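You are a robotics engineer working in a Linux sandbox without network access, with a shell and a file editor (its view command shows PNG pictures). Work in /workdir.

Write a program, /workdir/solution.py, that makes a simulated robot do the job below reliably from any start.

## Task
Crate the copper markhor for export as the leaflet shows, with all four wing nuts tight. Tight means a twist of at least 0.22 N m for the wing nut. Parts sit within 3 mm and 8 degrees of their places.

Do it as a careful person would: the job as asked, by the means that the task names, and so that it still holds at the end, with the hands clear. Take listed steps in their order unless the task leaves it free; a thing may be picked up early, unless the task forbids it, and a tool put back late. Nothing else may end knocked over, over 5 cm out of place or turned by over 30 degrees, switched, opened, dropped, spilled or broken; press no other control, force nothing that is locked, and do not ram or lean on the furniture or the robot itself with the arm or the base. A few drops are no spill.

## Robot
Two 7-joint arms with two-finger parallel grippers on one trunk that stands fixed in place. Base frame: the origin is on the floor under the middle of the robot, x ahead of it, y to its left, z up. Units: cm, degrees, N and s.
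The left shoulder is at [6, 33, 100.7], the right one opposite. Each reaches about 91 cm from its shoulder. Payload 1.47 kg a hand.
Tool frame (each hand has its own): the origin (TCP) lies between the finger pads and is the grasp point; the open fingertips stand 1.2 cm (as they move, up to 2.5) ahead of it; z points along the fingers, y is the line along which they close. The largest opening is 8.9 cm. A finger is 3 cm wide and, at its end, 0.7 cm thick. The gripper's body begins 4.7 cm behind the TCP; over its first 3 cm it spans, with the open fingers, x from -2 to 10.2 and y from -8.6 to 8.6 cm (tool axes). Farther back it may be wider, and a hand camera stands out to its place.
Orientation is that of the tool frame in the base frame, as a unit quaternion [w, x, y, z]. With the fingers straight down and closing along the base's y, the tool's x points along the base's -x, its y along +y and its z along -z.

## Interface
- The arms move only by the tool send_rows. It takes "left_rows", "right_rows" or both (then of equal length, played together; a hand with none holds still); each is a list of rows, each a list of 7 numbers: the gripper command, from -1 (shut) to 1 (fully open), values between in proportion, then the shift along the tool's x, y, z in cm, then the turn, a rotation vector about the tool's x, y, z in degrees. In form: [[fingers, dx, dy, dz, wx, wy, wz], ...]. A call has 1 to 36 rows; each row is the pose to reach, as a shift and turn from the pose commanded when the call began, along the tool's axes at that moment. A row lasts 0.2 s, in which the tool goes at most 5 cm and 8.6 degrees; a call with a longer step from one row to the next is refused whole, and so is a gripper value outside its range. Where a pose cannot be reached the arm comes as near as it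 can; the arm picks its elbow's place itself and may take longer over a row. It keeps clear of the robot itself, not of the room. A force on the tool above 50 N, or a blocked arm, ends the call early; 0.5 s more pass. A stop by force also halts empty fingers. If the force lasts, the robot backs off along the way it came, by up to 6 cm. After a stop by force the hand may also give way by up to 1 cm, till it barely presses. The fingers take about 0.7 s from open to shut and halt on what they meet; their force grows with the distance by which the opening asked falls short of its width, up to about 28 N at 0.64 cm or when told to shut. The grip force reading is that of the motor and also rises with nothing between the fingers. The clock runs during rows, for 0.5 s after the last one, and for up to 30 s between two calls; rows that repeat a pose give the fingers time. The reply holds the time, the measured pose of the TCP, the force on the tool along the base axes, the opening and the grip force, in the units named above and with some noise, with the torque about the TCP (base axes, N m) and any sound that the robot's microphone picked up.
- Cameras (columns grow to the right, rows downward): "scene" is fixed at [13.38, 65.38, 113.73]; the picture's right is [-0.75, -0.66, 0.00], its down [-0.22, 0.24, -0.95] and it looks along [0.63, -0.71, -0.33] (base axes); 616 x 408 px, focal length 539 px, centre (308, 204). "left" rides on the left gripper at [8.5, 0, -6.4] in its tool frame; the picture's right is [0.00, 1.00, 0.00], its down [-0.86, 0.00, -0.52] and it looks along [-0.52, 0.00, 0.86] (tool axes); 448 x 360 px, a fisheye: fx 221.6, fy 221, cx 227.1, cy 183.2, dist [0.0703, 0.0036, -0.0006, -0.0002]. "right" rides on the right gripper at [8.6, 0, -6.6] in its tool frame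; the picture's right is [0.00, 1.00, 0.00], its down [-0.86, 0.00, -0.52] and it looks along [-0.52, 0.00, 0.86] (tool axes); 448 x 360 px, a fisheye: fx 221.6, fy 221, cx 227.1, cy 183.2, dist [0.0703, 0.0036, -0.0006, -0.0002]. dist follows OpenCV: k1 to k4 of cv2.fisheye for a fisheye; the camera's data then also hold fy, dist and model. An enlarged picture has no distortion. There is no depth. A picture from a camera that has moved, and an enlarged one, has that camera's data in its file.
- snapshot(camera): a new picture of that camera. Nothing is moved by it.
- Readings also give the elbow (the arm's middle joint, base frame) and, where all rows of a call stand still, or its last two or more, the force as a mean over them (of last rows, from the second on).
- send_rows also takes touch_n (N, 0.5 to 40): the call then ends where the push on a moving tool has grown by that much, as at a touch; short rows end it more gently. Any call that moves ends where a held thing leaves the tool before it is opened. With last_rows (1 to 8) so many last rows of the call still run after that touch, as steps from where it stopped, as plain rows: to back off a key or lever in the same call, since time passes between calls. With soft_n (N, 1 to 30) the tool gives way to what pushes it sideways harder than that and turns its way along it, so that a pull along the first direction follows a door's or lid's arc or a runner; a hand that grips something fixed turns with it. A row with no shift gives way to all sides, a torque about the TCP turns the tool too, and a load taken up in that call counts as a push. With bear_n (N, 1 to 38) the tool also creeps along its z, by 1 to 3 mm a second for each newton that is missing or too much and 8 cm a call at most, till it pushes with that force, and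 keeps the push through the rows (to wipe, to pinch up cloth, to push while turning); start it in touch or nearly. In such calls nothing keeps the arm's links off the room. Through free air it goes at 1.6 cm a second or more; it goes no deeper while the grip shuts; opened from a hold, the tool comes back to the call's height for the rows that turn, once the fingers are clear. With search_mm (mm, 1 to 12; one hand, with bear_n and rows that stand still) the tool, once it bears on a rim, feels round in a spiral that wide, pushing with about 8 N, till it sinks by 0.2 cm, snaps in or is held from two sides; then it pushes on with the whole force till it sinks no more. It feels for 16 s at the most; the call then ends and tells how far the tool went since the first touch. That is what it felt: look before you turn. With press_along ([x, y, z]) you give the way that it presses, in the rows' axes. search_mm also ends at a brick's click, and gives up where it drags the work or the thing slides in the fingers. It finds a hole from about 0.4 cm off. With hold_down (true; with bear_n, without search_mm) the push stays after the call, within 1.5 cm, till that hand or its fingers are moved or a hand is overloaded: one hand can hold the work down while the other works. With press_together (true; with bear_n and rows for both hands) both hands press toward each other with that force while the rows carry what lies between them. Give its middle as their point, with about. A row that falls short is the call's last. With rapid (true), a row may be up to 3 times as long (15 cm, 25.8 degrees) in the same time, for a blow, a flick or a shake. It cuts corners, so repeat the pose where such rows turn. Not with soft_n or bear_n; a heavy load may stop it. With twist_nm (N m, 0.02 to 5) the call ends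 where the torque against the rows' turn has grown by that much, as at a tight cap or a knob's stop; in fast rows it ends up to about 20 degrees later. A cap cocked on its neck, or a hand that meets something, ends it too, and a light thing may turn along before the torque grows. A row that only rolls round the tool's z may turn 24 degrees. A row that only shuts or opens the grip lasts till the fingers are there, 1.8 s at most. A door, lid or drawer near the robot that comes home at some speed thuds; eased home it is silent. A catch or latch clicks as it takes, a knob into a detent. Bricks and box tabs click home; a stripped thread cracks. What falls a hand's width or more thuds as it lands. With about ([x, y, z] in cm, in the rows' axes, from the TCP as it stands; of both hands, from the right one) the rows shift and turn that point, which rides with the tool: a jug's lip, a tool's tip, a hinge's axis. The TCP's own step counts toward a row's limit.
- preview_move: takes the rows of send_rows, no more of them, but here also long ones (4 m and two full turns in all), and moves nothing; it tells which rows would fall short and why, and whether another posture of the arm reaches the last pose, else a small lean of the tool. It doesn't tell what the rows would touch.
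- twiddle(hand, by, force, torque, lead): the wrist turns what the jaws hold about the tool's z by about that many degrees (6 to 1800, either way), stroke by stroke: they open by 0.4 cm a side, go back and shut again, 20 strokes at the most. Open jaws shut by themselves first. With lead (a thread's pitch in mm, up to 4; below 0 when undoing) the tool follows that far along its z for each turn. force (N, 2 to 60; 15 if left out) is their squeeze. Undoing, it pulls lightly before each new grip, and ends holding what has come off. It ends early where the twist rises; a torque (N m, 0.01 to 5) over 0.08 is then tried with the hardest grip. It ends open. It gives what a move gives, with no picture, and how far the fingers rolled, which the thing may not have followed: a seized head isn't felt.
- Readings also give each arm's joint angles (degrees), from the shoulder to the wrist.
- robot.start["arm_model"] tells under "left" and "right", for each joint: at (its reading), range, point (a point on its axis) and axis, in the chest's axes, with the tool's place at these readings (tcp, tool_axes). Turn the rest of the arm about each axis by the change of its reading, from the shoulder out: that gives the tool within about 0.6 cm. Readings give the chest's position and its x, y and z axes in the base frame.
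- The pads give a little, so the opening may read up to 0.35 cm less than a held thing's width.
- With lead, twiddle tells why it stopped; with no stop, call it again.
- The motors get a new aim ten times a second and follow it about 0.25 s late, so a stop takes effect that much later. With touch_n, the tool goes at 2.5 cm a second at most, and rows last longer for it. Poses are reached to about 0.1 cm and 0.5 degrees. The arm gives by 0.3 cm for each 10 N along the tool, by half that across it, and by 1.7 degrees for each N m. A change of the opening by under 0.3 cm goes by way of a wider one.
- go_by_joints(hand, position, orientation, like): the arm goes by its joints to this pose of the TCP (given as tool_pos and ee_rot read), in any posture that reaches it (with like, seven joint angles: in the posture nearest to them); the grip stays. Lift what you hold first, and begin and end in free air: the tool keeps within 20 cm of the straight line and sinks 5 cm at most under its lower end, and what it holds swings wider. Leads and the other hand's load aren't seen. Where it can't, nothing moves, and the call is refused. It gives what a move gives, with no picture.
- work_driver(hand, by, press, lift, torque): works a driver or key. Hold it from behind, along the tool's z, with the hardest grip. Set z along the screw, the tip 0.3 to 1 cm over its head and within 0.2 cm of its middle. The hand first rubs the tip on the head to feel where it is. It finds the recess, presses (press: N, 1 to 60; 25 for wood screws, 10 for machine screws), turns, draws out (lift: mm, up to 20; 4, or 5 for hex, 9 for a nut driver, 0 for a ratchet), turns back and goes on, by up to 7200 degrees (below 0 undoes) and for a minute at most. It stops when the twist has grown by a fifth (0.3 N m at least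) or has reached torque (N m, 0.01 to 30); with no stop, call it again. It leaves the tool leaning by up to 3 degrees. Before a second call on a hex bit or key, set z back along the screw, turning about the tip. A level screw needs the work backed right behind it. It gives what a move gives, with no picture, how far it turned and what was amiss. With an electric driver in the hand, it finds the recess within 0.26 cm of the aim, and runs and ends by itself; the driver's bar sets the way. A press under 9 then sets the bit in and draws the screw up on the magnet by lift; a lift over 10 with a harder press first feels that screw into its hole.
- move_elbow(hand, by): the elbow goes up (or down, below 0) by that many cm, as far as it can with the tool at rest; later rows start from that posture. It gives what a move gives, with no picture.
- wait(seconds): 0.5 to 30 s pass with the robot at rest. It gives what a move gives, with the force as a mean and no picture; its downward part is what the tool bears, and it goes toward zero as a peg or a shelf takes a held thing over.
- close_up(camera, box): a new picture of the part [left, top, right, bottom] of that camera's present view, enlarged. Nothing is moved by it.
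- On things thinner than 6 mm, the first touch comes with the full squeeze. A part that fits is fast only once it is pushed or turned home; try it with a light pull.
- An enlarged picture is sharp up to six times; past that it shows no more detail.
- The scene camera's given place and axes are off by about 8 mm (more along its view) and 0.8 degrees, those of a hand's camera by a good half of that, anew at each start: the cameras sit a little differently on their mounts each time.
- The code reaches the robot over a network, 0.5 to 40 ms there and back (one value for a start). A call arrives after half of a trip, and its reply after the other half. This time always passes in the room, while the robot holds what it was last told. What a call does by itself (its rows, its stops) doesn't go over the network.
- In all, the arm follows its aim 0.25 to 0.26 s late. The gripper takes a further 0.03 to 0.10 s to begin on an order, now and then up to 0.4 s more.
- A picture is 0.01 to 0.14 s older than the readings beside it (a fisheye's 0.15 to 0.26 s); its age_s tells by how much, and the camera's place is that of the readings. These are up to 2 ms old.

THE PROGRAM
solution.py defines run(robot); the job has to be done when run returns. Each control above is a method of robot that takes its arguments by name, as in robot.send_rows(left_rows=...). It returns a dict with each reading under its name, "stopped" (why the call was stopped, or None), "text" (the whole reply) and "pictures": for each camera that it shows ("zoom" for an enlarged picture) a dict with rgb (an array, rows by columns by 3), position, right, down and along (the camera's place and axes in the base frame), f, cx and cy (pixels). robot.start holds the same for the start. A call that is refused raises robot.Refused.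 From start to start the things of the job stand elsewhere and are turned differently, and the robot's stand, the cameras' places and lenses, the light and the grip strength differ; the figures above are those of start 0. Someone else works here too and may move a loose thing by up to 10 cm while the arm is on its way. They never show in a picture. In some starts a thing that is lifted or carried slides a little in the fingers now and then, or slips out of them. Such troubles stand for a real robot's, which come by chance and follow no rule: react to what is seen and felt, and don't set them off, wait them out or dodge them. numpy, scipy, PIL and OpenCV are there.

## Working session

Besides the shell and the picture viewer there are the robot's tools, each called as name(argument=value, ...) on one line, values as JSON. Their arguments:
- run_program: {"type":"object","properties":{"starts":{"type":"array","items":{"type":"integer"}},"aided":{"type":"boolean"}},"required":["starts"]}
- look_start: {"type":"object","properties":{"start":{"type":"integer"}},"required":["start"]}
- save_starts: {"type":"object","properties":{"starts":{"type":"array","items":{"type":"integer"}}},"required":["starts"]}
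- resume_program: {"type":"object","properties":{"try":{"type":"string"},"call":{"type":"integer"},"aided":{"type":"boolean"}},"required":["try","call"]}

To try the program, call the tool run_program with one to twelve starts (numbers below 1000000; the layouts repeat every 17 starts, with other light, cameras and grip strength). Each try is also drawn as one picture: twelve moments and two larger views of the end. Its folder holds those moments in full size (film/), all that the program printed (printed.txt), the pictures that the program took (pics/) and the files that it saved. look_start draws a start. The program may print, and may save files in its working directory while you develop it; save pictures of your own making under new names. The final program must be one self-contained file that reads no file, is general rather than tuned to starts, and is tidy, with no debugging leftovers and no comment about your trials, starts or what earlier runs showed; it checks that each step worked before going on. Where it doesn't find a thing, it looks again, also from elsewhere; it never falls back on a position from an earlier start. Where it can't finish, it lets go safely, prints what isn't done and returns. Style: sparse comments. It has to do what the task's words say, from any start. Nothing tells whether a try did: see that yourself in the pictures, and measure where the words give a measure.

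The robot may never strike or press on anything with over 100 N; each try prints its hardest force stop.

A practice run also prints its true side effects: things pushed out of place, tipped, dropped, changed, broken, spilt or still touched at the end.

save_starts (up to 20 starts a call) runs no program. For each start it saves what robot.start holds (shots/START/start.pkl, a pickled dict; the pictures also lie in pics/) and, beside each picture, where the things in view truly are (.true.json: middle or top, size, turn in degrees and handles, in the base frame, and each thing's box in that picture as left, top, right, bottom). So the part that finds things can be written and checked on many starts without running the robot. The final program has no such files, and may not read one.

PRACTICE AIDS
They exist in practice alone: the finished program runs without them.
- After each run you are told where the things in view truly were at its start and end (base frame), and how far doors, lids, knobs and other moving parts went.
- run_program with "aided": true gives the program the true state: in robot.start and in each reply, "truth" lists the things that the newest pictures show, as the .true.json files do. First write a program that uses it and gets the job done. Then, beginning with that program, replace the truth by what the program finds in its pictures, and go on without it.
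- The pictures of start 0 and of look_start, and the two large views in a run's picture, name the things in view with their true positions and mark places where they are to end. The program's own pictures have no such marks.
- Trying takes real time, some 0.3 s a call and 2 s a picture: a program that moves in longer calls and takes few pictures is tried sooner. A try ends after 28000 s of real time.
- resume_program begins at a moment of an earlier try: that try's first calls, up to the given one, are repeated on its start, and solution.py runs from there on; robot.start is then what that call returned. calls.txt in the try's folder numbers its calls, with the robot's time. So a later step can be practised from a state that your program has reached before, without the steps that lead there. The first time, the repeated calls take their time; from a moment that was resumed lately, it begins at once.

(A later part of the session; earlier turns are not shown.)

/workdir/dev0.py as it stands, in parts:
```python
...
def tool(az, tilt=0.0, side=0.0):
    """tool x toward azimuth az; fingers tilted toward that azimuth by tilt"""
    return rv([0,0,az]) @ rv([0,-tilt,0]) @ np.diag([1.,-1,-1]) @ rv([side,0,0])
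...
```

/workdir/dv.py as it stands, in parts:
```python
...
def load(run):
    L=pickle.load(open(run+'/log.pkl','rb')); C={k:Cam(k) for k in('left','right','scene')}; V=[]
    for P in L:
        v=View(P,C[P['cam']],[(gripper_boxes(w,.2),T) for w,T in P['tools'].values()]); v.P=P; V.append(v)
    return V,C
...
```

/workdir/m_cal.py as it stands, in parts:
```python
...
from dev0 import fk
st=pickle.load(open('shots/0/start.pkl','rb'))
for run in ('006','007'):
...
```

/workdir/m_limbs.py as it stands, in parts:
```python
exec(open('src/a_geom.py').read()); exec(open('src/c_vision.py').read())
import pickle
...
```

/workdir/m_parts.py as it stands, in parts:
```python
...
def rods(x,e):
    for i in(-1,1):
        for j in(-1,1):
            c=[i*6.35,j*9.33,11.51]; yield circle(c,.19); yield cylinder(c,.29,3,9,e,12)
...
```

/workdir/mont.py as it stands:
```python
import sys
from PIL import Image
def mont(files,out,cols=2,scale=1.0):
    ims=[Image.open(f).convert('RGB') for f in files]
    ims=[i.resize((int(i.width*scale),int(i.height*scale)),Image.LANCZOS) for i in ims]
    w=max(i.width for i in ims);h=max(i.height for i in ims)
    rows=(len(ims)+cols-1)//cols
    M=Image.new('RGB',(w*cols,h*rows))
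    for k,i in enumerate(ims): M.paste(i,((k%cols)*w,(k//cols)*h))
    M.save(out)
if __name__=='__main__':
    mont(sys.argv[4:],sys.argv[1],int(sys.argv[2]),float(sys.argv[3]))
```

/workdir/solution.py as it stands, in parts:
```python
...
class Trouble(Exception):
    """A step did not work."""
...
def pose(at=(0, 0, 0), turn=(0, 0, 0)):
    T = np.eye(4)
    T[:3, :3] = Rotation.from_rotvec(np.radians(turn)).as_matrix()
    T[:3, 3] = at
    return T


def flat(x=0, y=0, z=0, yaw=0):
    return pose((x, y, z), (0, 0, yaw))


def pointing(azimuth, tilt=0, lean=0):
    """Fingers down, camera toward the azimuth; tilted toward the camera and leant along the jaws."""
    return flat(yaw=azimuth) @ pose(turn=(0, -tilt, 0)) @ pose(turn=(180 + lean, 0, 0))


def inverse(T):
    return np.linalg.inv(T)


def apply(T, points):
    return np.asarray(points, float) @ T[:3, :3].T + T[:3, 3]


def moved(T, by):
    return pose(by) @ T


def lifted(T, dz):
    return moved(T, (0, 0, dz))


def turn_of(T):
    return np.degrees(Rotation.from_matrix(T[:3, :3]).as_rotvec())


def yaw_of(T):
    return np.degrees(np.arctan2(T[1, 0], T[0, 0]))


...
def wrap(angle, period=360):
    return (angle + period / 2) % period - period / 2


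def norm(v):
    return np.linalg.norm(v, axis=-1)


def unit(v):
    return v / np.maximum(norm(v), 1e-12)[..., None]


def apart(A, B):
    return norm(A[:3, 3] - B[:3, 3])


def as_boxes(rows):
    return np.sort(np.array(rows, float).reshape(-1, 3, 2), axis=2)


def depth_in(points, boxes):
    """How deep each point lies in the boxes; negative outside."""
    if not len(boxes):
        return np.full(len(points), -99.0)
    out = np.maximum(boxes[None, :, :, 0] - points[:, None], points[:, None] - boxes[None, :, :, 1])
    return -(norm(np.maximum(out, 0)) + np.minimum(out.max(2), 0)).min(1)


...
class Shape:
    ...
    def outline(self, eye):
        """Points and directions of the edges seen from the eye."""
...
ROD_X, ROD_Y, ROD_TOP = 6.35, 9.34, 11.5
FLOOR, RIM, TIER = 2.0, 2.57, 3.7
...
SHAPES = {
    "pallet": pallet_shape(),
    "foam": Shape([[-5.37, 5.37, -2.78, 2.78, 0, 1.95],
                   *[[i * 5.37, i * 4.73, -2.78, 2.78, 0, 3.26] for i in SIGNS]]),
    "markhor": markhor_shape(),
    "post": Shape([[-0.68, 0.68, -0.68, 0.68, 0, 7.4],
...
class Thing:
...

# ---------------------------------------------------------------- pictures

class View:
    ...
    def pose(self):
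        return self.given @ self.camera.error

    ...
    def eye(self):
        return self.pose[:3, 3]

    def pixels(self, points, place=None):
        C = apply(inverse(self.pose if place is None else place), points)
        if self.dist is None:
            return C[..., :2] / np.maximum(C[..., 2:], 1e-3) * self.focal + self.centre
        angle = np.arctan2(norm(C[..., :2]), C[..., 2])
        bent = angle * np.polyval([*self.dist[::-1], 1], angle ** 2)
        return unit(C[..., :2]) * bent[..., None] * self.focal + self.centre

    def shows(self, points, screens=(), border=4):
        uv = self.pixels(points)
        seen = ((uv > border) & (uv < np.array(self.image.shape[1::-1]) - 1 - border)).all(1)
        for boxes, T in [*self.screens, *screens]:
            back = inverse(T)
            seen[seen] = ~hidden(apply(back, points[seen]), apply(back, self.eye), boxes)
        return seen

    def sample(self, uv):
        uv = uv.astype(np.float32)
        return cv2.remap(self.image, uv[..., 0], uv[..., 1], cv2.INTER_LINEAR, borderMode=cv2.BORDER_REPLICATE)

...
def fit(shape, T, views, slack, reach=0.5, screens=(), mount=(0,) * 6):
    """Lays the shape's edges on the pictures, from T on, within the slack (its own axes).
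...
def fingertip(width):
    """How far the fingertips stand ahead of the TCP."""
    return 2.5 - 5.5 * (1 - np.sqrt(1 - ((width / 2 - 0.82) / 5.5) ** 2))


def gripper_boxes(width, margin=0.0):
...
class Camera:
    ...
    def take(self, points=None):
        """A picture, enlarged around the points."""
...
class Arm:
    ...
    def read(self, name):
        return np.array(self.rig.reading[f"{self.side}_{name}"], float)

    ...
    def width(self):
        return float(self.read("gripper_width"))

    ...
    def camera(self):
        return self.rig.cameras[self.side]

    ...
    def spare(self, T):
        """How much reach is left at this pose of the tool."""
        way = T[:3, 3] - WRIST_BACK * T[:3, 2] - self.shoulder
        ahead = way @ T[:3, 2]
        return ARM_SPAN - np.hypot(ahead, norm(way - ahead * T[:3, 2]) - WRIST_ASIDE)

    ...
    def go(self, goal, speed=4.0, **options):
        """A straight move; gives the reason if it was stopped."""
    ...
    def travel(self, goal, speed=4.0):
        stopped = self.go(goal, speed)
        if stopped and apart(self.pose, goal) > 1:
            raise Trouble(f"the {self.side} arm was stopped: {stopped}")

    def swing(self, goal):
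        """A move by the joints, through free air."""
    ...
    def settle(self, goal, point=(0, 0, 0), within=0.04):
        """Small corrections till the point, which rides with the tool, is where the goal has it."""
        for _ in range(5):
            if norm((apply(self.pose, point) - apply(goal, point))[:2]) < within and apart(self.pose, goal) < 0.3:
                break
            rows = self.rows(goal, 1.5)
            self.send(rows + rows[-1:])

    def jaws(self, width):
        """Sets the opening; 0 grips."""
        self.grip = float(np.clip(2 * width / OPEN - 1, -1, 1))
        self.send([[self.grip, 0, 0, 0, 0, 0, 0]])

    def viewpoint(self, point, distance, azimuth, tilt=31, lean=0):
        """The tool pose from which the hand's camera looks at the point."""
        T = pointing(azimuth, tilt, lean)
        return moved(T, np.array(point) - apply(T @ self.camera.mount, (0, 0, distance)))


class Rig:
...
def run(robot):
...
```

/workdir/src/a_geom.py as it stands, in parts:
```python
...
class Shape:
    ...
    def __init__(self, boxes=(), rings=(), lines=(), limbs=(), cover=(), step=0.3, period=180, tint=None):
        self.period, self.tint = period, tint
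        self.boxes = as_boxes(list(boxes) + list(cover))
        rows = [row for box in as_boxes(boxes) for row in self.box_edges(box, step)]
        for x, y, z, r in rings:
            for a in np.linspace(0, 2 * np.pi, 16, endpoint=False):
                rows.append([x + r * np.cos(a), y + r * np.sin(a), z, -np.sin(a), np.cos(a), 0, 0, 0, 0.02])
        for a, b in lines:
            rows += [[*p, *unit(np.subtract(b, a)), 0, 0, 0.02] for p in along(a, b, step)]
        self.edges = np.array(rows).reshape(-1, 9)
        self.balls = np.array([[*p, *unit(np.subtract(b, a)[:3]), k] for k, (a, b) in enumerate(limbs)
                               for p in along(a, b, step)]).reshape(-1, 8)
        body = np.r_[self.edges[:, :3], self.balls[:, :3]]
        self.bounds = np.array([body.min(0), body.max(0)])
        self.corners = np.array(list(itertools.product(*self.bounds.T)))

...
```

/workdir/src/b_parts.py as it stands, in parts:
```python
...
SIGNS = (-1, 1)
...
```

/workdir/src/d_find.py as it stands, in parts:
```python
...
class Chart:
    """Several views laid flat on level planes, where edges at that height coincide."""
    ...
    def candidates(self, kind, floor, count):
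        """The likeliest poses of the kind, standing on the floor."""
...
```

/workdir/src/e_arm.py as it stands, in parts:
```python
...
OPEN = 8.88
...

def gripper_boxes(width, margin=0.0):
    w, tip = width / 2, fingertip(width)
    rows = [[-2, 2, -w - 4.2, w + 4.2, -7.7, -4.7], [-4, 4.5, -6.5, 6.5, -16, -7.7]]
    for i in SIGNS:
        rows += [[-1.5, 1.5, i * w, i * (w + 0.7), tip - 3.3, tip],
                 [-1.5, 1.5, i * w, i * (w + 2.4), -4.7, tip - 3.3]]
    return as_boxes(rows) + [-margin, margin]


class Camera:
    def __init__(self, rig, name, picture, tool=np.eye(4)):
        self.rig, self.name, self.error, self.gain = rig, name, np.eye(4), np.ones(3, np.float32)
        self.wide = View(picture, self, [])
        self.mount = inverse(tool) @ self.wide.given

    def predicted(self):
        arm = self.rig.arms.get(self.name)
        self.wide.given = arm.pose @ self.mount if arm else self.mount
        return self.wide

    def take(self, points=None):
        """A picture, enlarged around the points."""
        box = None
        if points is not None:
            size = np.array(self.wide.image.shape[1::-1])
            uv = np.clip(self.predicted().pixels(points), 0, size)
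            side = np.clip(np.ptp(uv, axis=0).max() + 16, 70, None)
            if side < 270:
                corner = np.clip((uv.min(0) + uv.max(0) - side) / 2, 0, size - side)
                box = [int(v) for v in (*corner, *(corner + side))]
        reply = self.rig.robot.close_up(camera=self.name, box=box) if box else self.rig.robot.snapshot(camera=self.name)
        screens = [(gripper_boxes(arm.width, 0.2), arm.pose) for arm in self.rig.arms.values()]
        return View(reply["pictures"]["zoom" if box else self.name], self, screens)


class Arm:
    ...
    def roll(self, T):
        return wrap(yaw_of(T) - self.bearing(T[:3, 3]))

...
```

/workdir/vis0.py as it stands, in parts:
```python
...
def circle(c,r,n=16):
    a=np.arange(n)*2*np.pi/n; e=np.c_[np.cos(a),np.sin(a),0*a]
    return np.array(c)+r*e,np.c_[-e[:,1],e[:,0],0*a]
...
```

```bash
cd /workdir && cat > src/f_bench.py <<'E'
# ---------------------------------------------------------------- the bench: looking, picking, placing

ON_TABLE = (0.6, 0.6, 0, 0, 0, 5)
MARKHOR_REST = pose((0, 0, 2.0)) @ inverse(pose(turn=(5.66, 3.03, 0)))
COUNTS = {"lid": 1, "foam": 1, "markhor": 1, "post": 4, "long slat": 4, "short slat": 4, "wing nut": 4}
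LEAST_SCORE = {"pallet": 0.25, "lid": 0.3, "foam": 0.3, "markhor": 0.5, "post": 0.3, "long slat": 0.48,
               "short slat": 0.5, "wing nut": 0.12}
STALK = as_boxes([2, 10.2, -2.5, 2.5, -11, -4.7])


class Bench:
    def __init__(self, robot):
        self.rig = Rig(robot)
        self.left, self.right = self.rig.arms["left"], self.rig.arms["right"]
        self.table = None
        self.crate = None
        self.loose, self.built = [], []

    def things(self, but=None):
        fitted = [Thing(kind, self.crate @ place) for kind, place in self.built]
        return [t for t in (Thing("pallet", self.crate), *fitted, *self.loose) if t is not but]

    def screens(self, near, but=None):
        return [(t.shape.boxes, t.pose) for t in self.things(but) if apart(t.pose, near) < 22]

    def above(self, T, height=19):
        return lifted(T, max(self.table + height - T[2, 3], 0))

    def rise(self, arm):
        if arm.pose[2, 3] < self.table + 18:
            arm.travel(self.within_reach(arm, self.above(arm.pose)))

    def within_reach(self, arm, T):
        while arm.spare(T) < 0.8:
            T = moved(T, unit(arm.shoulder - T[:3, 3]) * [0.5, 0.5, 0])
        return T

    def park(self, arm):
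        rest = moved(pointing(0, 10), arm.shoulder + [38, 9 * arm.sign, 2])
        if apart(arm.pose, rest) > 2:
            if self.table:
                self.rise(arm)
            arm.swing(rest)

    def fly(self, arm, goal):
        """Takes the empty hand to the pose, by way of free air."""
        self.park(self.right if arm is self.left else self.left)
        self.rise(arm)
        high = self.within_reach(arm, self.above(goal))
        arm.swing(high)
        if apart(high, goal) > 0.1:
            arm.travel(goal)

    def top_view(self, arm, x, y, height=36):
        self.fly(arm, self.within_reach(arm, arm.viewpoint((x, y, self.table), height, 0)))
        self.rig.rest()
        return arm.camera.take()

    # finding things

    def find_pallet(self):
        """Finds the pallet and the table's height."""
        self.park(self.left)
        arm, views = self.right, []
        for x, y in (66, -12), (54, 2), (74, -28), (70, 10):
            arm.swing(moved(pointing(0, 31), (x, y, arm.shoulder[2])))
            self.rig.rest()
            views.append(arm.camera.take())
            if len(views) < 2:
                continue
            chart = Chart(views, (72, -4), (26, 30), 0.3)
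            score, T = max((chart.candidates("pallet", arm.shoulder[2] - drop, 1)[0] for drop in np.arange(21, 33, 1.5)),
                           key=lambda found: found[0])
            note("pallet", score, T)  #D
            if score > LEAST_SCORE["pallet"]:
                self.table, self.crate = T[2, 3], flat(*T[:3, 3], wrap(yaw_of(T), 180))
                return
        raise Trouble("the pallet was not found")

    def calibrate(self, arm):
        """Learns how the hand's camera sits, and its colours, from the pallet."""
        pallet, views = SHAPES["pallet"], []
        for azimuth, tilt, lean in (0, 31, 0), (0, 52, 0), (-50, 35, 0), (50, 20, -22), (-20, 45, 15), (25, 40, 0):
            T = arm.viewpoint(apply(self.crate, (0, 0, 3)), 28, arm.sign * azimuth, tilt, arm.sign * lean)
            self.fly(arm, self.within_reach(arm, T))
            self.rig.rest()
            views.append(arm.camera.take(apply(self.crate, 0.8 * pallet.corners)))
            if len(views) < 4:
                continue
            arm.camera.error, T = np.eye(4), self.crate
            for reach in 1.3, 0.4:
                T, share = fit(pallet, T, views, (1, 1, 1, 0, 0, 2), reach, mount=(0.6, 0.6, 1, 0.6, 0.6, 0.6))
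            note("calibrate", arm.side, T, share, arm.camera.error)  #D
            if share > 0.75:
                self.table, self.crate = T[2, 3], T
                deck = apply(T, np.dstack([*np.mgrid[-4:5, -6:7], np.full((9, 13), FLOOR)]))
                colour = np.median(views[0].sample(views[0].pixels(deck)).reshape(-1, 3), 0)
                arm.camera.gain = arm.camera.gain * np.float32([185, 158, 98]) / colour
                return
        raise Trouble(f"the {arm.side} camera could not be set up on the pallet")

    def overlaps(self, thing, others):
        if thing.kind == "markhor":
            return False
        shape = thing.shape
        inner = apply(thing.pose, shape.bounds.mean(0) + 0.6 * (shape.edges[:, :3] - shape.bounds.mean(0)))
        for other in others:
            if other.kind == "markhor":
                inside = norm((apply(other.pose, other.shape.balls[:, :3]) - thing.middle)[:, :2]).min() < 1
            else:
                footprint = as_boxes([*other.shape.bounds[:, 0], *other.shape.bounds[:, 1], -20, 20])
                inside = np.mean(depth_in(apply(inverse(other.pose), inner), footprint) > -0.5) > 0.3
            if inside:
                return True
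        return False

    def missing(self, kind):
        return COUNTS[kind] - sum(t.kind == kind for t in self.things())

    def collect(self, views, kinds, middle, half):
        """Adds the missing things of these kinds that the views show."""
        charts = {}
        for kind in kinds:
            if not self.missing(kind):
                continue
            cell = {"wing nut": 0.1, "lid": 0.3, "markhor": 0.25}.get(kind, 0.15)
            chart = charts.setdefault(cell, Chart(views, middle, half, cell))
            rest = MARKHOR_REST if kind == "markhor" else np.eye(4)
            for score, T in chart.candidates(kind, self.table + rest[2, 3], 18):
                thing = Thing(kind, lifted(T, -rest[2, 3]) @ rest)
                if score < LEAST_SCORE[kind] or not self.missing(kind):
                    break
                if self.overlaps(thing, self.things()):
                    continue
                thing.pose, share = fit(thing.shape, thing.pose, views, ON_TABLE, 0.4)
                note("found", kind, score, share, thing.pose)  #D
                if share > 0.36:
                    self.loose.append(thing)

    def survey(self, arm, kinds, x, y, half):
        spots = (-0.45, 0.2), (0.35, 0.2), (0, -0.45), (0, 0.7), (-0.7, -0.5), (0.6, -0.5)
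        views = []
        for dx, dy in spots:
            views.append(self.top_view(arm, x + dx * half[0], y + arm.sign * dy * half[1]))
            if len(views) % 3 == 0:
                self.collect(views, kinds, (x, y), half)
                if not any(self.missing(kind) for kind in kinds):
                    return

    def check(self, arm, thing, reach=0.6):
        """Measures a loose thing from where the hand is; tells whether it is still there."""
        self.rig.rest()
        view = arm.camera.take(apply(thing.pose, thing.shape.corners))
        T, share = fit(thing.shape, thing.pose, [view], ON_TABLE, reach, self.screens(thing.pose, thing))
        note("check", thing.kind, share, inverse(thing.pose) @ T)  #D
        show(view, thing.kind, T)  #D
        if share > 0.5:
            thing.pose = T
        return share > 0.5

    def measure_crate(self, arm, held=None):
        view = arm.camera.take(apply(self.crate, SHAPES["pallet"].corners))
        screens = [(t.shape.boxes, t.pose) for t in self.things()[1:] + [held] if t]
        T, share = fit(SHAPES["pallet"], self.crate, [view], (0.5, 0.5, 0.1, 0, 0, 2), 0.5, screens)
        note("crate", arm.side, share, T)  #D
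        show(view, "pallet", T, screens)  #D
        if share < 0.5:
            raise Trouble("the crate is not where it was")
        self.crate = T

    def measure_held(self, arm, thing, hold, slack):
        """How the tool now sits on the thing that it holds."""
        if arm.width < 0.1:
            raise Trouble(f"the {thing.kind} slipped out")
        guess = arm.pose @ inverse(hold)
        view = arm.camera.take(apply(guess, thing.shape.corners))
        T, share = fit(thing.shape, guess, [view], slack, 0.6)
        note("held", thing.kind, share, inverse(guess) @ T, arm.width)  #D
        show(view, thing.kind, T)  #D
        if share < 0.4:
            raise Trouble(f"the {thing.kind} is not seen in the hand")
        thing.pose = T
        return inverse(T) @ arm.pose

    # handling

    def room(self, tool, width, but=None):
        """The gap between the gripper and everything else."""
        boxes = np.r_[gripper_boxes(width), STALK]
        gap = min(apply(tool, list(itertools.product(*box)))[:, 2].min() for box in boxes) - self.table + 0.3
        for thing in self.things(but):
            if apart(thing.pose, tool) < 28:
                back = inverse(tool) @ thing.pose
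                if len(thing.shape.edges):
                    gap = min(gap, -depth_in(apply(back, thing.shape.edges[::2, :3]), boxes).max())
                if len(thing.shape.balls):
                    balls = thing.shape.balls
                    gap = min(gap, -(depth_in(apply(back, balls[:, :3]), boxes) + balls[:, 3]).max())
        return gap

    def pick(self, arm, thing, hold, opening, width, hover=6):
        """Grips the thing with the tool at hold (in the thing's axes) and lifts it."""
        self.fly(arm, self.within_reach(arm, lifted(thing.pose @ hold, hover)))
        if not self.check(arm, thing):
            raise Trouble(f"the {thing.kind} is not where it was")
        arm.jaws(opening)
        goal = thing.pose @ hold
        arm.travel(lifted(goal, 3))
        arm.settle(lifted(goal, 3), within=0.1)
        if arm.go(goal, touch_n=5) and arm.pose[2, 3] > goal[2, 3] + 0.3:
            raise Trouble(f"the fingers met something at the {thing.kind}")
        arm.jaws(0)
        note("gripped", thing.kind, arm.width, inverse(goal) @ arm.pose, arm.read("contact_force"))  #D
        if not width[0] < arm.width < width[1]:
            raise Trouble(f"the {thing.kind} was not gripped")
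        hold = inverse(thing.pose) @ arm.pose
        arm.travel(lifted(arm.pose, 2), 1.5)
        return hold

    def carry(self, arm, thing, hold, goal):
        """Takes the held thing to its goal pose, passing over the rods."""
        height = self.table + ROD_TOP + 1.5 - thing.shape.bounds[0, 2] + hold[2, 3]
        for T in arm.pose, goal @ hold:
            arm.travel(self.within_reach(arm, lifted(T, max(height - T[2, 3], 0))))
        if goal[2, 3] + hold[2, 3] < height:
            arm.travel(goal @ hold)

    def release(self, arm, opening):
        arm.jaws(opening)
        arm.travel(lifted(arm.pose, 3), 1.5)


E
cat > src/g_job.py <<'E'
# ---------------------------------------------------------------- the job

FOAM_PLACE = flat(0, 0, FLOOR)
MARKHOR_PLACE = flat(0, -0.58, 5.4)


def grip_at(point, azimuth, tilt, lean, width):
    """The tool pose that has its fingertips at the point."""
    return moved(pointing(azimuth, tilt, lean), point) @ pose((0, 0, -fingertip(width)))


class Job(Bench):
    def look_round(self):
        self.find_pallet()
        x, y = self.crate[:2, 3]
        self.calibrate(self.left)
        self.survey(self.left, ("post", "long slat", "short slat"), x - 3, y + 27, (26, 22))
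        self.calibrate(self.right)
        self.home = self.crate
        self.survey(self.right, ("foam", "markhor"), x - 15, y, (14, 24))
        self.survey(self.right, ("lid", "wing nut"), x - 3, y - 28, (24, 22))

    def first(self, kind):
        return next(t for t in self.loose if t.kind == kind)

    def lay_foam(self):
        arm, foam = self.right, self.first("foam")
        if abs(wrap(yaw_of(foam.pose))) > 90:
            foam.pose = foam.pose @ flat(yaw=180)
        hold = self.pick(arm, foam, grip_at((0.4, 0, 0.85), 0, 20, 0, 5.6), 7, (5, 6))
        self.carry(arm, foam, hold, lifted(self.crate @ FOAM_PLACE, 2))
        self.rig.rest()
        hold = self.measure_held(arm, foam, hold, (0.5, 0.1, 0.5, 0.5, 5, 0.5))
        self.measure_crate(arm, foam)
        goal = self.crate @ FOAM_PLACE @ hold
        arm.settle(lifted(goal, 1.1))
        stop = arm.go(lifted(goal, -0.4), 1, touch_n=4)
        note("down", stop, arm.pose[:3, 3] - goal[:3, 3], arm.read("contact_force"))
        self.release(arm, 6.6)
        foam.pose = self.crate @ FOAM_PLACE
        self.check(arm, foam)
        self.loose.remove(foam)
        self.built.append(("foam", FOAM_PLACE))

    def lay_markhor(self):
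        arm, goat = self.right, self.first("markhor")
        hold = self.pick(arm, goat, grip_at((1.6, 1.6, -0.9), -52, 0, 14, 3.4), 5.6, (2, 5))
        self.rig.rest()
        hold = self.measure_held(arm, goat, hold, (0.5, 0.5, 0.5, 8, 8, 8))
        note("weight", arm.read("contact_force"), arm.read("wrist_torque"), arm.spare(self.crate @ MARKHOR_PLACE @ hold))
        self.carry(arm, goat, hold, lifted(self.crate @ MARKHOR_PLACE, 2))
        self.rig.rest()
        hold = self.measure_held(arm, goat, hold, (0.5, 0.5, 0.5, 8, 8, 8))
        self.measure_crate(arm, goat)
        goal = self.crate @ MARKHOR_PLACE @ hold
        arm.settle(lifted(goal, 0.8))
        stop = arm.go(lifted(goal, -0.6), 1, touch_n=2)
        note("down", stop, arm.pose[:3, 3] - goal[:3, 3], arm.read("contact_force"))
        self.release(arm, arm.width + 1)
        goat.pose = self.crate @ MARKHOR_PLACE
        views = [self.top_view(arm, *apply(self.crate, (x, y, 0))[:2], 26) and arm.camera.take(apply(goat.pose, goat.shape.corners)) for x, y in ((-6, 0), (4, -5))]
        T, share = fit(goat.shape, goat.pose, views, (0.5, 0.5, 0.5, 8, 8, 8), 0.6)
        self.measure_crate(arm)
        note("lies", share, inverse(self.crate) @ T)
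        show(views[0], "markhor", T)
        self.loose.remove(goat)
        self.built.append(("markhor", MARKHOR_PLACE))


E
cat > src/z_dev.py <<'E'
# DEV
import pickle, time as _time, os
_SHOTS=[]; _T0=_time.time(); _N=[0]
def _fmt(a):
    if isinstance(a,np.ndarray) and a.shape==(4,4): return '<%.2f %.2f %.2f|%.1f %.1f %.1f>'%(*a[:3,3],*turn_of(a))
    if isinstance(a,np.ndarray): return '['+' '.join('%.2f'%v for v in a.ravel())+']'
    if isinstance(a,(float,np.floating)): return '%.2f'%a
    return str(a)[:150]
def note(*a):
    with open('notes.txt','a') as f: print(_N[0],*map(_fmt,a),file=f)
def show(view,kind,T,screens=()):
    im=np.clip(view.image*view.camera.gain,0,255).astype(np.uint8); S=SHAPES[kind]
    X=apply(T,S.outline(apply(inverse(T),view.eye))[0]); X=X[view.shows(X,screens)]
    for u in view.pixels(X): cv2.circle(im,tuple(int(v) for v in np.round(u*16)),11,(255,0,255),-1,cv2.LINE_AA,4)
    os.makedirs('show',exist_ok=True); cv2.imwrite('show/%04d_%s.jpg'%(_N[0],kind.replace(' ','')),im[...,::-1])
_take=Camera.take
def _take2(self,points=None):
    v=_take(self,points); os.makedirs('views',exist_ok=True)
    pickle.dump(dict(P=_LAST[0],name=self.name,error=self.error,gain=self.gain,screens=v.screens),open('views/%04d.pkl'%_N[0],'wb')); return v
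Camera.take=_take2
_LAST=[None]
class _Proxy:
    def __init__(s,r,start): s.r=r; s.start=start; s.Refused=r.Refused
    def __getattr__(s,name):
        def f(**k):
            r=getattr(s.r,name)(**k); _N[0]+=1
            if r.get('pictures'): _LAST[0]=list(r['pictures'].values())[0]
            if r.get('truth'): s.truth=r['truth']
            if r.get('stopped') or 'sound' in r['text'].lower() or 'heard' in r['text'].lower(): note('  ~',name,r.get('stopped'),[l for l in r['text'].split('\n') if 'sound' in l.lower() or 'heard' in l.lower()])
            with open('texts.txt','a') as g: print(_N[0],name,{a:b for a,b in k.items() if 'rows' not in a},r['text'].replace('\n',' | '),file=g)
            return r
        return f
def save_state(job):
    st={k:v for k,v in job.__dict__.items() if k not in('rig','left','right','loose')}
    st['loose']=[(t.kind,t.pose) for t in job.loose]
    pickle.dump(dict(job=st,cams={k:(c.error,c.gain) for k,c in job.rig.cameras.items()},grips={k:a.grip for k,a in job.rig.arms.items()},reading={k:v for k,v in job.rig.reading.items() if k!='pictures'}),open('state_%d.pkl'%_N[0],'wb'))
    note('== state saved; real %.0f s, clock %.0f'%(_time.time()-_T0,job.rig.reading['clock']))
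def make_job(robot,resume=None):
    if not resume:
        pickle.dump(robot.start,open('start.pkl','wb')); return Job(_Proxy(robot,robot.start))
    d,n=resume; start=pickle.load(open(f'/workdir/runs/{d}/start.pkl','rb')); pickle.dump(start,open('start.pkl','wb'))
    S=pickle.load(open(f'/workdir/runs/{d}/state_{n}.pkl','rb')); job=Job(_Proxy(robot,start)); _N[0]=n
    job.__dict__.update(S['job']); job.loose=[Thing(*t) for t in job.loose]; job.rig.reading=S['reading']
    for k,(e,g) in S['cams'].items(): job.rig.cameras[k].error,job.rig.cameras[k].gain=e,g
    for k,g in S['grips'].items(): job.rig.arms[k].grip=g
    return job
E
cat > build.sh <<'E'
#!/bin/bash
# dev build: ./build.sh 'python body of run'
cd /workdir
cat src/[a-h]_*.py src/z_dev.py > solution.py
echo "def run(robot):" >> solution.py
echo "$1" | sed 's/^/    /' >> solution.py
python3 -m py_compile solution.py
E
chmod +x build.sh; ./build.sh 'job=make_job(robot)
job.look_round(); save_state(job)
job.lay_foam(); save_state(job)
job.lay_markhor(); save_state(job)'
```

```text
(no output)
```

run_program(starts=[0], aided=true)

```text
start 0: the program crashed; ended at 108 s after 69 calls; force stops 0; side effects: cr post3 is still touched; picture: runs/012_start0/film.png
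truly, at the start (base frame, cm): foam bed middle [59.7, 5.6, 75.6], turned -99.0 degrees; copper markhor miniature middle [60.2, -9.6, 76.0], turned 9.0 degrees; grooved post middle [55.4, 22.3, 77.7], turned -68.0 degrees; grooved post middle [67.2, 19.1, 77.7], turned -64.0 degrees; grooved post middle [69.4, 13.8, 77.7], turned -74.0 degrees; grooved post middle [57.6, 12.8, 77.7], turned -64.0 degrees; long slat middle [73.5, 25.0, 75.8], turned -90.0 degrees; long slat middle [77.0, 25.0, 75.8], turned -90.0 degrees; long slat middle [80.5, 25.0, 75.8], turned -90.0 degrees; long slat middle [86.1, 18.8, 75.8], turned -73.0 degrees; short slat middle [56.0, 31.5, 75.8], turned -90.0 degrees; short slat middle [59.5, 31.5, 75.8], turned -90.0 degrees; short slat middle [63.0, 31.5, 75.8], turned -90.0 degrees; short slat middle [66.5, 31.5, 75.8], turned -90.0 degrees; crate lid middle [72.8, -35.5, 75.2], turned -99.0 degrees; wing nut middle [61.1, -23.6, 74.9], turned -92.0 degrees
truly, at the end (base frame, cm): foam bed middle [59.7, 5.6, 75.6], turned -99.0 degrees; copper markhor miniature middle [60.2, -9.6, 76.0], turned 9.0 degrees; grooved post middle [55.4, 22.3, 77.7], turned -68.0 degrees; grooved post middle [67.2, 19.1, 77.7], turned -64.0 degrees; grooved post middle [69.4, 13.8, 77.7], turned -74.0 degrees; grooved post middle [57.7, 13.0, 77.8], turned -64.0 degrees; long slat middle [73.5, 25.0, 75.8], turned -90.0 degrees; long slat middle [77.0, 25.0, 75.8], turned -90.0 degrees; long slat middle [80.5, 25.0, 75.8], turned -90.0 degrees; long slat middle [86.1, 18.8, 75.8], turned -73.0 degrees; short slat middle [56.0, 31.5, 75.8], turned -90.0 degrees; short slat middle [59.5, 31.5, 75.8], turned -90.0 degrees; short slat middle [63.0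, 31.5, 75.8], turned -90.0 degrees; short slat middle [66.5, 31.5, 75.8], turned -90.0 degrees; crate lid middle [72.8, -35.5, 75.2], turned -99.0 degrees; wing nut middle [61.1, -23.6, 74.9], turned -92.0 degrees
Traceback (most recent call last):
  File "solution.py", line 987, in run
    job.lay_foam(); save_state(job)
    ~~~~~~~~~~~~^^
  File "solution.py", line 898, in lay_foam
    hold = self.pick(arm, foam, grip_at((0.4, 0, 0.85), 0, 20, 0, 5.6), 7, (5, 6))
  File "solution.py", line 847, in pick
    raise Trouble(f"the fingers met something at the {thing.kind}")
<run_path>.Trouble: the fingers met something at the foam
```

```bash
cd /workdir && d=$(ls -d runs/* | tail -1); echo $d; cat $d/notes.txt; tail -3 $d/calls.txt | cut -c1-200; python3 mont.py tmp/a.png 4 0.8 $d/show/*.jpg
```

```text
runs/012_start0
7 pallet 0.33 <75.40 -5.50 73.70|0.0 0.0 0.0>
21 calibrate left <75.53 -4.91 74.13|0.0 0.0 -0.0> 0.94 <-0.29 0.13 -1.18|-0.4 -0.4 -0.3>
30 found post 0.62 0.66 <69.46 13.94 74.13|0.0 0.0 17.2>
30 found post 0.57 0.71 <57.75 12.98 74.13|0.0 0.0 26.3>
30 found post 0.54 0.79 <67.25 19.17 74.13|0.0 0.0 26.6>
30 found post 0.49 0.71 <55.57 22.36 74.13|0.0 0.0 20.2>
30 found long slat 0.78 0.80 <86.03 18.96 74.13|0.0 0.0 106.7>
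30 found long slat 0.76 0.70 <77.00 25.12 74.13|0.0 0.0 89.9>
30 found long slat 0.73 0.80 <80.51 25.11 74.13|0.0 0.0 90.0>
30 found long slat 0.73 0.79 <73.56 25.09 74.13|0.0 0.0 90.1>
30 found short slat 0.84 0.79 <59.61 31.57 74.13|0.0 0.0 90.0>
30 found short slat 0.84 0.77 <63.14 31.54 74.13|0.0 0.0 90.0>
30 found short slat 0.82 0.75 <66.59 31.57 74.13|0.0 0.0 89.9>
30 found short slat 0.65 0.71 <56.14 31.57 74.13|0.0 0.0 89.9>
44 calibrate right <75.39 -4.96 74.05|0.0 0.0 0.2> 0.93 <-0.18 0.51 0.05|0.1 -0.0 0.1>
53 found foam 0.39 0.68 <59.61 5.55 74.05|0.0 0.0 170.9>
53 found markhor 0.63 0.59 <60.25 -9.55 76.02|-5.4 -3.5 9.1>
62 found lid 0.54 0.92 <72.77 -35.42 74.05|0.0 0.0 81.0>
62 found wing nut 0.49 0.48 <61.34 -23.67 74.05|0.0 0.0 88.0>
62 found wing nut 0.47 0.56 <55.81 -27.71 74.05|0.0 0.0 84.9>
62 found wing nut 0.45 0.47 <61.11 -37.54 74.05|0.0 0.0 99.6>
62 found wing nut 0.39 0.53 <57.07 -33.89 74.05|0.0 0.0 117.3>
62 == state saved; real 109 s, clock 95
66 check foam 0.62 <-0.01 0.05 0.00|0.0 0.0 0.1>
69   ~ send_rows stopped in row 2 (right hand): the force on the tool changed by as much as was asked; the commanded pose now lies on the row's line, as far along as t []
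67 105.8 s send_rows
68 106.7 s send_rows
69 108.5 s send_rows
```

View /workdir/tmp/a.png

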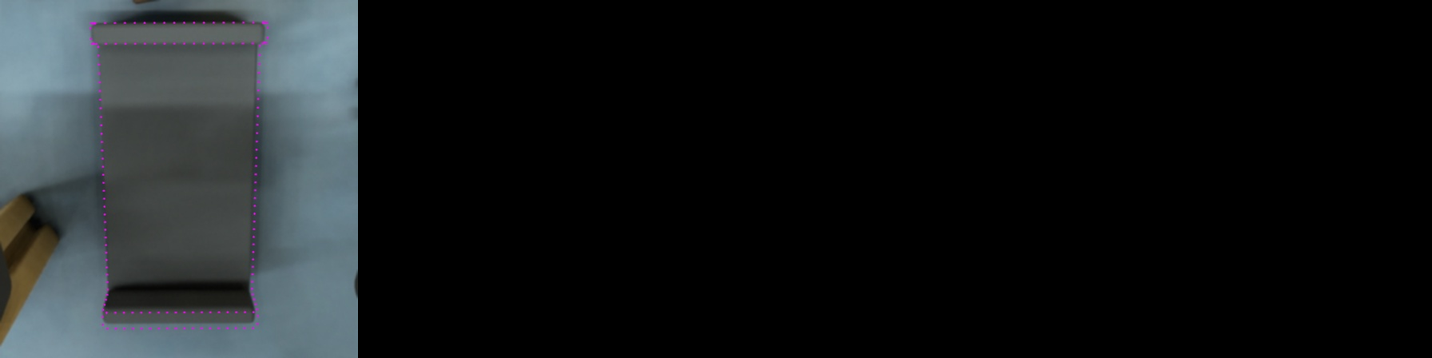

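```bash
cd /workdir && ./build.sh 'job=make_job(robot,("012_start0",62))
L,R=job.left,job.right
job.park(R); job.park(L)
L.swing(moved(pointing(0,0),(55,14,96)))
out=[]
T=R.viewpoint((55,14,103),40,90,100); note(T,R.spare(T))
R.swing(T)
for az,ws in((90,(0,2.6,4.2,7,8.88)),(0,(2.6,))):
    L.swing(moved(pointing(az+180*(az>0)-360*(az>0),0),(55,14,96)))
    for w in ws:
        L.jaws(w); job.rig.rest()
        v=R.camera.take(apply(L.pose,[[0,-10,3],[0,10,-20],[10,0,-20],[-6,0,3]]))
        s=.06; a,z=np.meshgrid(np.arange(-11,14,s),np.arange(-22,4,s))
        G=np.dstack([0*a,a,z]) if az else np.dstack([a,0*a,z])
        im=np.clip(v.sample(v.pixels(apply(L.pose,G)))*1.6,0,255).astype(np.uint8)
        for k in range(-10,14,2): cv2.line(im,(int((k+11)/s),0),(int((k+11)/s),999),(0,255,0) if k else (255,0,0),1)
        for k in range(-22,4,2): cv2.line(im,(0,int((k+22)/s)),(999,int((k+22)/s)),(0,255,0) if k else (255,0,0),1)
        cv2.imwrite("g%d_%d.png"%(az,w*10),im[...,::-1]); note(w,L.width,apply(inverse(L.pose),v.eye))'
```

```text
(no output)
```

resume_program(try="012_start0", call=62)

```text
start 0: the program ran to its end; ended at 122 s after 23 calls; force stops 0; side effects: none; picture: runs/013_start0/film.png
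truly, at the start (base frame, cm): foam bed middle [59.7, 5.6, 75.6], turned -99.0 degrees; copper markhor miniature middle [60.2, -9.6, 76.0], turned 9.0 degrees; grooved post middle [55.4, 22.3, 77.7], turned -68.0 degrees; grooved post middle [67.2, 19.1, 77.7], turned -64.0 degrees; grooved post middle [69.4, 13.8, 77.7], turned -74.0 degrees; grooved post middle [57.6, 12.8, 77.7], turned -64.0 degrees; long slat middle [73.5, 25.0, 75.8], turned -90.0 degrees; long slat middle [77.0, 25.0, 75.8], turned -90.0 degrees; long slat middle [80.5, 25.0, 75.8], turned -90.0 degrees; long slat middle [86.1, 18.8, 75.8], turned -73.0 degrees; short slat middle [56.0, 31.5, 75.8], turned -90.0 degrees; short slat middle [59.5, 31.5, 75.8], turned -90.0 degrees; short slat middle [63.0, 31.5, 75.8], turned -90.0 degrees; short slat middle [66.5, 31.5, 75.8], turned -90.0 degrees; crate lid middle [72.8, -35.5, 75.2], turned -99.0 degrees; wing nut middle [61.1, -23.6, 74.9], turned -92.0 degrees
truly, at the end (base frame, cm): foam bed middle [59.7, 5.6, 75.6], turned -99.0 degrees; copper markhor miniature middle [60.2, -9.6, 76.0], turned 9.0 degrees; grooved post middle [55.4, 22.3, 77.7], turned -68.0 degrees; grooved post middle [67.2, 19.1, 77.7], turned -64.0 degrees; grooved post middle [69.4, 13.8, 77.7], turned -74.0 degrees; grooved post middle [57.6, 12.8, 77.7], turned -64.0 degrees; long slat middle [73.5, 25.0, 75.8], turned -90.0 degrees; long slat middle [77.0, 25.0, 75.8], turned -90.0 degrees; long slat middle [80.5, 25.0, 75.8], turned -90.0 degrees; long slat middle [86.1, 18.8, 75.8], turned -73.0 degrees; short slat middle [56.0, 31.5, 75.8], turned -90.0 degrees; short slat middle [59.5, 31.5, 75.8], turned -90.0 degrees; short slat middle [63.0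, 31.5, 75.8], turned -90.0 degrees; short slat middle [66.5, 31.5, 75.8], turned -90.0 degrees; crate lid middle [72.8, -35.5, 75.2], turned -99.0 degrees; wing nut middle [61.1, -23.6, 74.9], turned -92.0 degrees
```

```bash
cd /workdir && d=$(ls -d runs/* | tail -1); echo $d; cat $d/notes.txt; python3 mont.py tmp/a.png 3 1.1 $d/g90_0.png $d/g90_26.png $d/g90_42.png $d/g90_70.png $d/g90_88.png $d/g0_26.png
```

```text
runs/013_start0
64 <54.96 -15.29 109.97|-61.9 -61.9 -73.7> 22.75
69 0 0.00 [37.39 0.03 -20.79]
72 2.60 2.58 [37.39 0.03 -20.79]
75 4.20 4.21 [37.39 0.03 -20.79]
78 7 7.02 [37.39 0.03 -20.79]
81 8.88 8.88 [37.39 0.03 -20.79]
85 2.60 2.58 [-0.21 37.49 -20.75]
```

View /workdir/tmp/a.png

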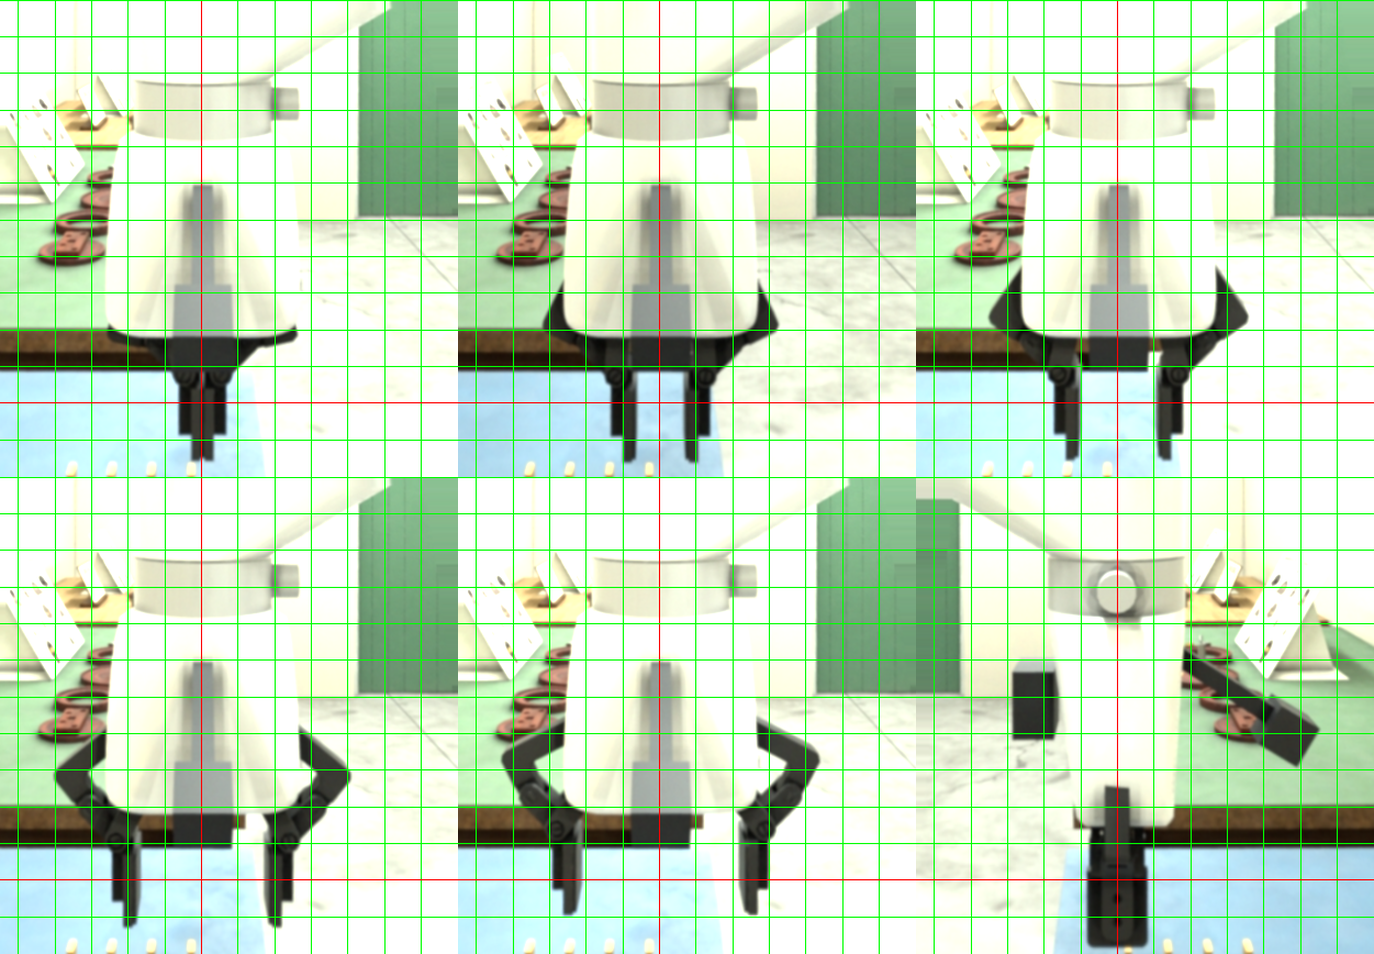

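```bash
cd /workdir && python3 - <<'E'
s=open('src/e_arm.py').read()
a=s.index('def gripper_boxes'); b=s.index('class Camera')
s=s[:a]+'''def gripper_boxes(width, margin=0.0):
    w, tip = width / 2, fingertip(width)
    rows = [[-2.5, 2.5, -5.2, 5.2, -14, -4.7], [-3.7, 3.7, -4.8, 4.8, -24, -9], [-5.8, -3, -1.5, 1.5, -12, -7.5]]
    for i in SIGNS:
        rows += [[-1.5, 1.5, i * w, i * (w + 0.7), tip - 5, tip],
                 [-1.1, 1.1, i * w, i * (w + 1.35), tip - 5, tip - 1.3],
                 [-1.6, 1.6, i * w, i * (w + 1.6), tip - 7, tip - 3.9],
                 [-0.9, 0.9, i * w, i * (w + 3.2), tip - 7, tip - 4.7],
                 [-0.9, 0.9, i * w, i * (5.2 + 0.8 * w), tip - 9.5, tip - 5.7]]
    return as_boxes(rows) + [-margin, margin]


'''+s[b:]
open('src/e_arm.py','w').write(s)
s=open('src/f_bench.py').read()
s=s.replace("STALK = as_boxes([2, 10.2, -2.5, 2.5, -11, -4.7])","STALK = as_boxes([[7.3, 10.6, -1.7, 1.7, -10.5, -6], [3, 8, -0.8, 0.8, -13, -8.3]])")
s=s.replace("ON_TABLE = (0.6, 0.6, 0, 0, 0, 5)","ON_TABLE = (0.6, 0.6, 0.05, 0, 0, 5)")
a=s.index('    def room('); b=s.index('    def carry(')
s=s[:a]+'''    def room(self, tool, width, but=None):
        """The gap between the gripper and everything else, on its way down to this pose."""
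        boxes = np.r_[gripper_boxes(width), STALK]
        pads = np.array([corner for box in boxes for corner in itertools.product(*box)])
        gap = apply(tool, pads)[:, 2].min() - self.table + 0.3
        balls = np.concatenate([np.c_[apply(t.pose, t.shape.hull[:, :3]), t.shape.hull[:, 3]] for t in self.things(but)])
        balls = balls[norm(balls[:, :2] - tool[:2, 3]) < 15]
        for rise in 0, 1.5, 3, 5:
            near = balls[balls[:, 2] > tool[2, 3] + rise - 5]
            if len(near):
                depth = depth_in(apply(inverse(lifted(tool, rise)), near[:, :3]), boxes)
                gap = min(gap, -(depth + near[:, 3]).max())
        return gap

    def choose(self, thing, grips, goals, opening, parting):
        """The best (arm, hold, goal) among grips (cost, arm, hold) and the goals of the thing."""
        best = -np.inf, None
        for cost, arm, hold in sorted(grips, key=lambda grip: grip[0]):
            if 0.7 - cost <= best[0]:
                break
            for turn in range(0, 360, thing.shape.period):
                start = thing.pose @ flat(yaw=turn) @ hold
                if arm.spare(start) < 0.8 or abs(arm.roll(start)) > 150:
                    continue
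                room = self.room(start, opening, thing)
                for goal in goals:
                    end = goal @ hold
                    if room - cost > best[0] and arm.spare(end) > 0.8 and abs(arm.roll(end)) < 150:
                        merit = min(room, self.room(end, parting, thing) + 0.2, 0.7) - cost
                        merit -= (abs(arm.roll(start)) + abs(arm.roll(end))) / 3000
                        best = max(best, (merit, (turn, arm, hold, goal, merit + cost)), key=lambda b: b[0])
        if best[1] is None or best[1][4] < -0.1:
            raise Trouble(f"there is no way to grip the {thing.kind}")
        turn, arm, hold, goal, room = best[1]
        note("choose", thing.kind, arm.side, hold, goal, room)  #D
        thing.pose = thing.pose @ flat(yaw=turn)
        return arm, hold, goal

    def pick(self, arm, thing, hold, opening, width, hover=6):
        """Grips the thing with the tool at hold (in the thing's axes) and lifts it."""
        self.fly(arm, self.within_reach(arm, lifted(thing.pose @ hold, hover)), opening)
        if not self.check(arm, thing):
            raise Trouble(f"the {thing.kind} is not where it was")
        goal = thing.pose @ hold
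        arm.travel(lifted(goal, 3))
        arm.settle(lifted(goal, 3), within=0.1)
        if arm.go(goal, touch_n=5) and arm.pose[2, 3] > goal[2, 3] + 0.3:
            raise Trouble(f"the fingers met something at the {thing.kind}")
        arm.jaws(0)
        note("gripped", thing.kind, arm.width, inverse(goal) @ arm.pose, arm.read("contact_force"))  #D
        if not width[0] < arm.width < width[1]:
            raise Trouble(f"the {thing.kind} was not gripped")
        hold = inverse(thing.pose) @ arm.pose
        arm.travel(lifted(arm.pose, 2), 1.5)
        return hold

'''+s[b:]
s=s.replace('''    def fly(self, arm, goal):''','''    def fly(self, arm, goal, opening=OPEN):''').replace('''        arm.swing(high)
''','''        arm.swing(high)
        if abs(arm.width - opening) > 0.15:
            arm.jaws(opening)
''')
open('src/f_bench.py','w').write(s)
s=open('src/a_geom.py').read()
s=s.replace("        body = np.r_[self.edges[:, :3], self.balls[:, :3]]\n        self.bounds = np.array([body.min(0), body.max(0)])\n",
"        self.hull = np.r_[np.c_[self.edges[::2, :3], np.zeros(len(self.edges[::2]))], self.balls[:, :4]]\n        body = np.r_[self.edges[:, :3], self.balls[:, :3]]\n        self.bounds = np.array([body.min(0), body.max(0)])\n")
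open('src/a_geom.py','w').write(s)
s=open('src/g_job.py').read()
a=s.index('        if abs(wrap(yaw_of(foam'); b=s.index('        self.carry(arm, foam')
s=s[:a]+'''        grips = [(abs(x - 0.4) / 20 + tilt / 200, arm, grip_at((x, 0, 0.4 + 1.5 * np.sin(np.radians(tilt))), 0, tilt, 0, 5.6))
                 for x in np.arange(-3.5, 4, 0.5) for tilt in (10, 16, 22, 28)]
        arm, hold, goal = self.choose(foam, grips, [self.crate @ FOAM_PLACE], 6.6, 6.4)
        hold = self.pick(arm, foam, hold, 6.6, (5, 6))
'''+s[b:]
open('src/g_job.py','w').write(s)
E
cat > rep.sh <<'E'
#!/bin/bash
# notes of the newest run, montage of its overlays
cd /workdir; d=$(ls -d runs/* | tail -1); echo $d; grep -v "^[0-9]* found" $d/notes.txt | cut -c1-${W:-150}
ls $d/show/*.jpg >/dev/null 2>&1 && python3 mont.py tmp/a.png ${C:-4} ${S:-0.8} $(ls $d/show/*${F}*.jpg | tail -${N:-12})
E
chmod +x rep.sh; ./build.sh 'job=make_job(robot,("012_start0",62))
job.lay_foam(); save_state(job)
job.lay_markhor(); save_state(job)'
```

```text
(no output)
```

resume_program(try="012_start0", call=62)

```text
start 0: the program crashed; ended at 143 s after 36 calls; force stops 0; side effects: cr markhor is still touched; picture: runs/014_start0/film.png
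truly, at the start (base frame, cm): foam bed middle [59.7, 5.6, 75.6], turned -99.0 degrees; copper markhor miniature middle [60.2, -9.6, 76.0], turned 9.0 degrees; grooved post middle [55.4, 22.3, 77.7], turned -68.0 degrees; grooved post middle [67.2, 19.1, 77.7], turned -64.0 degrees; grooved post middle [69.4, 13.8, 77.7], turned -74.0 degrees; grooved post middle [57.6, 12.8, 77.7], turned -64.0 degrees; long slat middle [73.5, 25.0, 75.8], turned -90.0 degrees; long slat middle [77.0, 25.0, 75.8], turned -90.0 degrees; long slat middle [80.5, 25.0, 75.8], turned -90.0 degrees; long slat middle [86.1, 18.8, 75.8], turned -73.0 degrees; short slat middle [56.0, 31.5, 75.8], turned -90.0 degrees; short slat middle [59.5, 31.5, 75.8], turned -90.0 degrees; short slat middle [63.0, 31.5, 75.8], turned -90.0 degrees; short slat middle [66.5, 31.5, 75.8], turned -90.0 degrees; crate lid middle [72.8, -35.5, 75.2], turned -99.0 degrees; wing nut middle [61.1, -23.6, 74.9], turned -92.0 degrees
truly, at the end (base frame, cm): foam bed middle [75.5, -5.0, 77.8], turned 90.0 degrees; copper markhor miniature middle [59.6, -8.9, 78.2], turned 2.0 degrees; grooved post middle [55.4, 22.3, 77.7], turned -68.0 degrees; grooved post middle [67.2, 19.1, 77.7], turned -64.0 degrees; grooved post middle [69.4, 13.8, 77.7], turned -74.0 degrees; grooved post middle [57.6, 12.8, 77.7], turned -64.0 degrees; long slat middle [73.5, 25.0, 75.8], turned -90.0 degrees; long slat middle [77.0, 25.0, 75.8], turned -90.0 degrees; long slat middle [80.5, 25.0, 75.8], turned -90.0 degrees; long slat middle [86.1, 18.8, 75.8], turned -73.0 degrees; short slat middle [56.0, 31.5, 75.8], turned -90.0 degrees; short slat middle [59.5, 31.5, 75.8], turned -90.0 degrees; short slat middle [63.0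, 31.5, 75.8], turned -90.0 degrees; short slat middle [66.5, 31.5, 75.8], turned -90.0 degrees; crate lid middle [72.8, -35.5, 75.2], turned -99.0 degrees; wing nut middle [61.1, -23.6, 74.9], turned -92.0 degrees
Traceback (most recent call last):
  File "solution.py", line 1017, in run
    job.lay_markhor(); save_state(job)
    ~~~~~~~~~~~~~~~^^
  File "solution.py", line 947, in lay_markhor
    hold = self.measure_held(arm, goat, hold, (0.5, 0.5, 0.5, 8, 8, 8))
  File "solution.py", line 823, in measure_held
    raise Trouble(f"the {thing.kind} is not seen in the hand")
<run_path>.Trouble: the markhor is not seen in the hand
```

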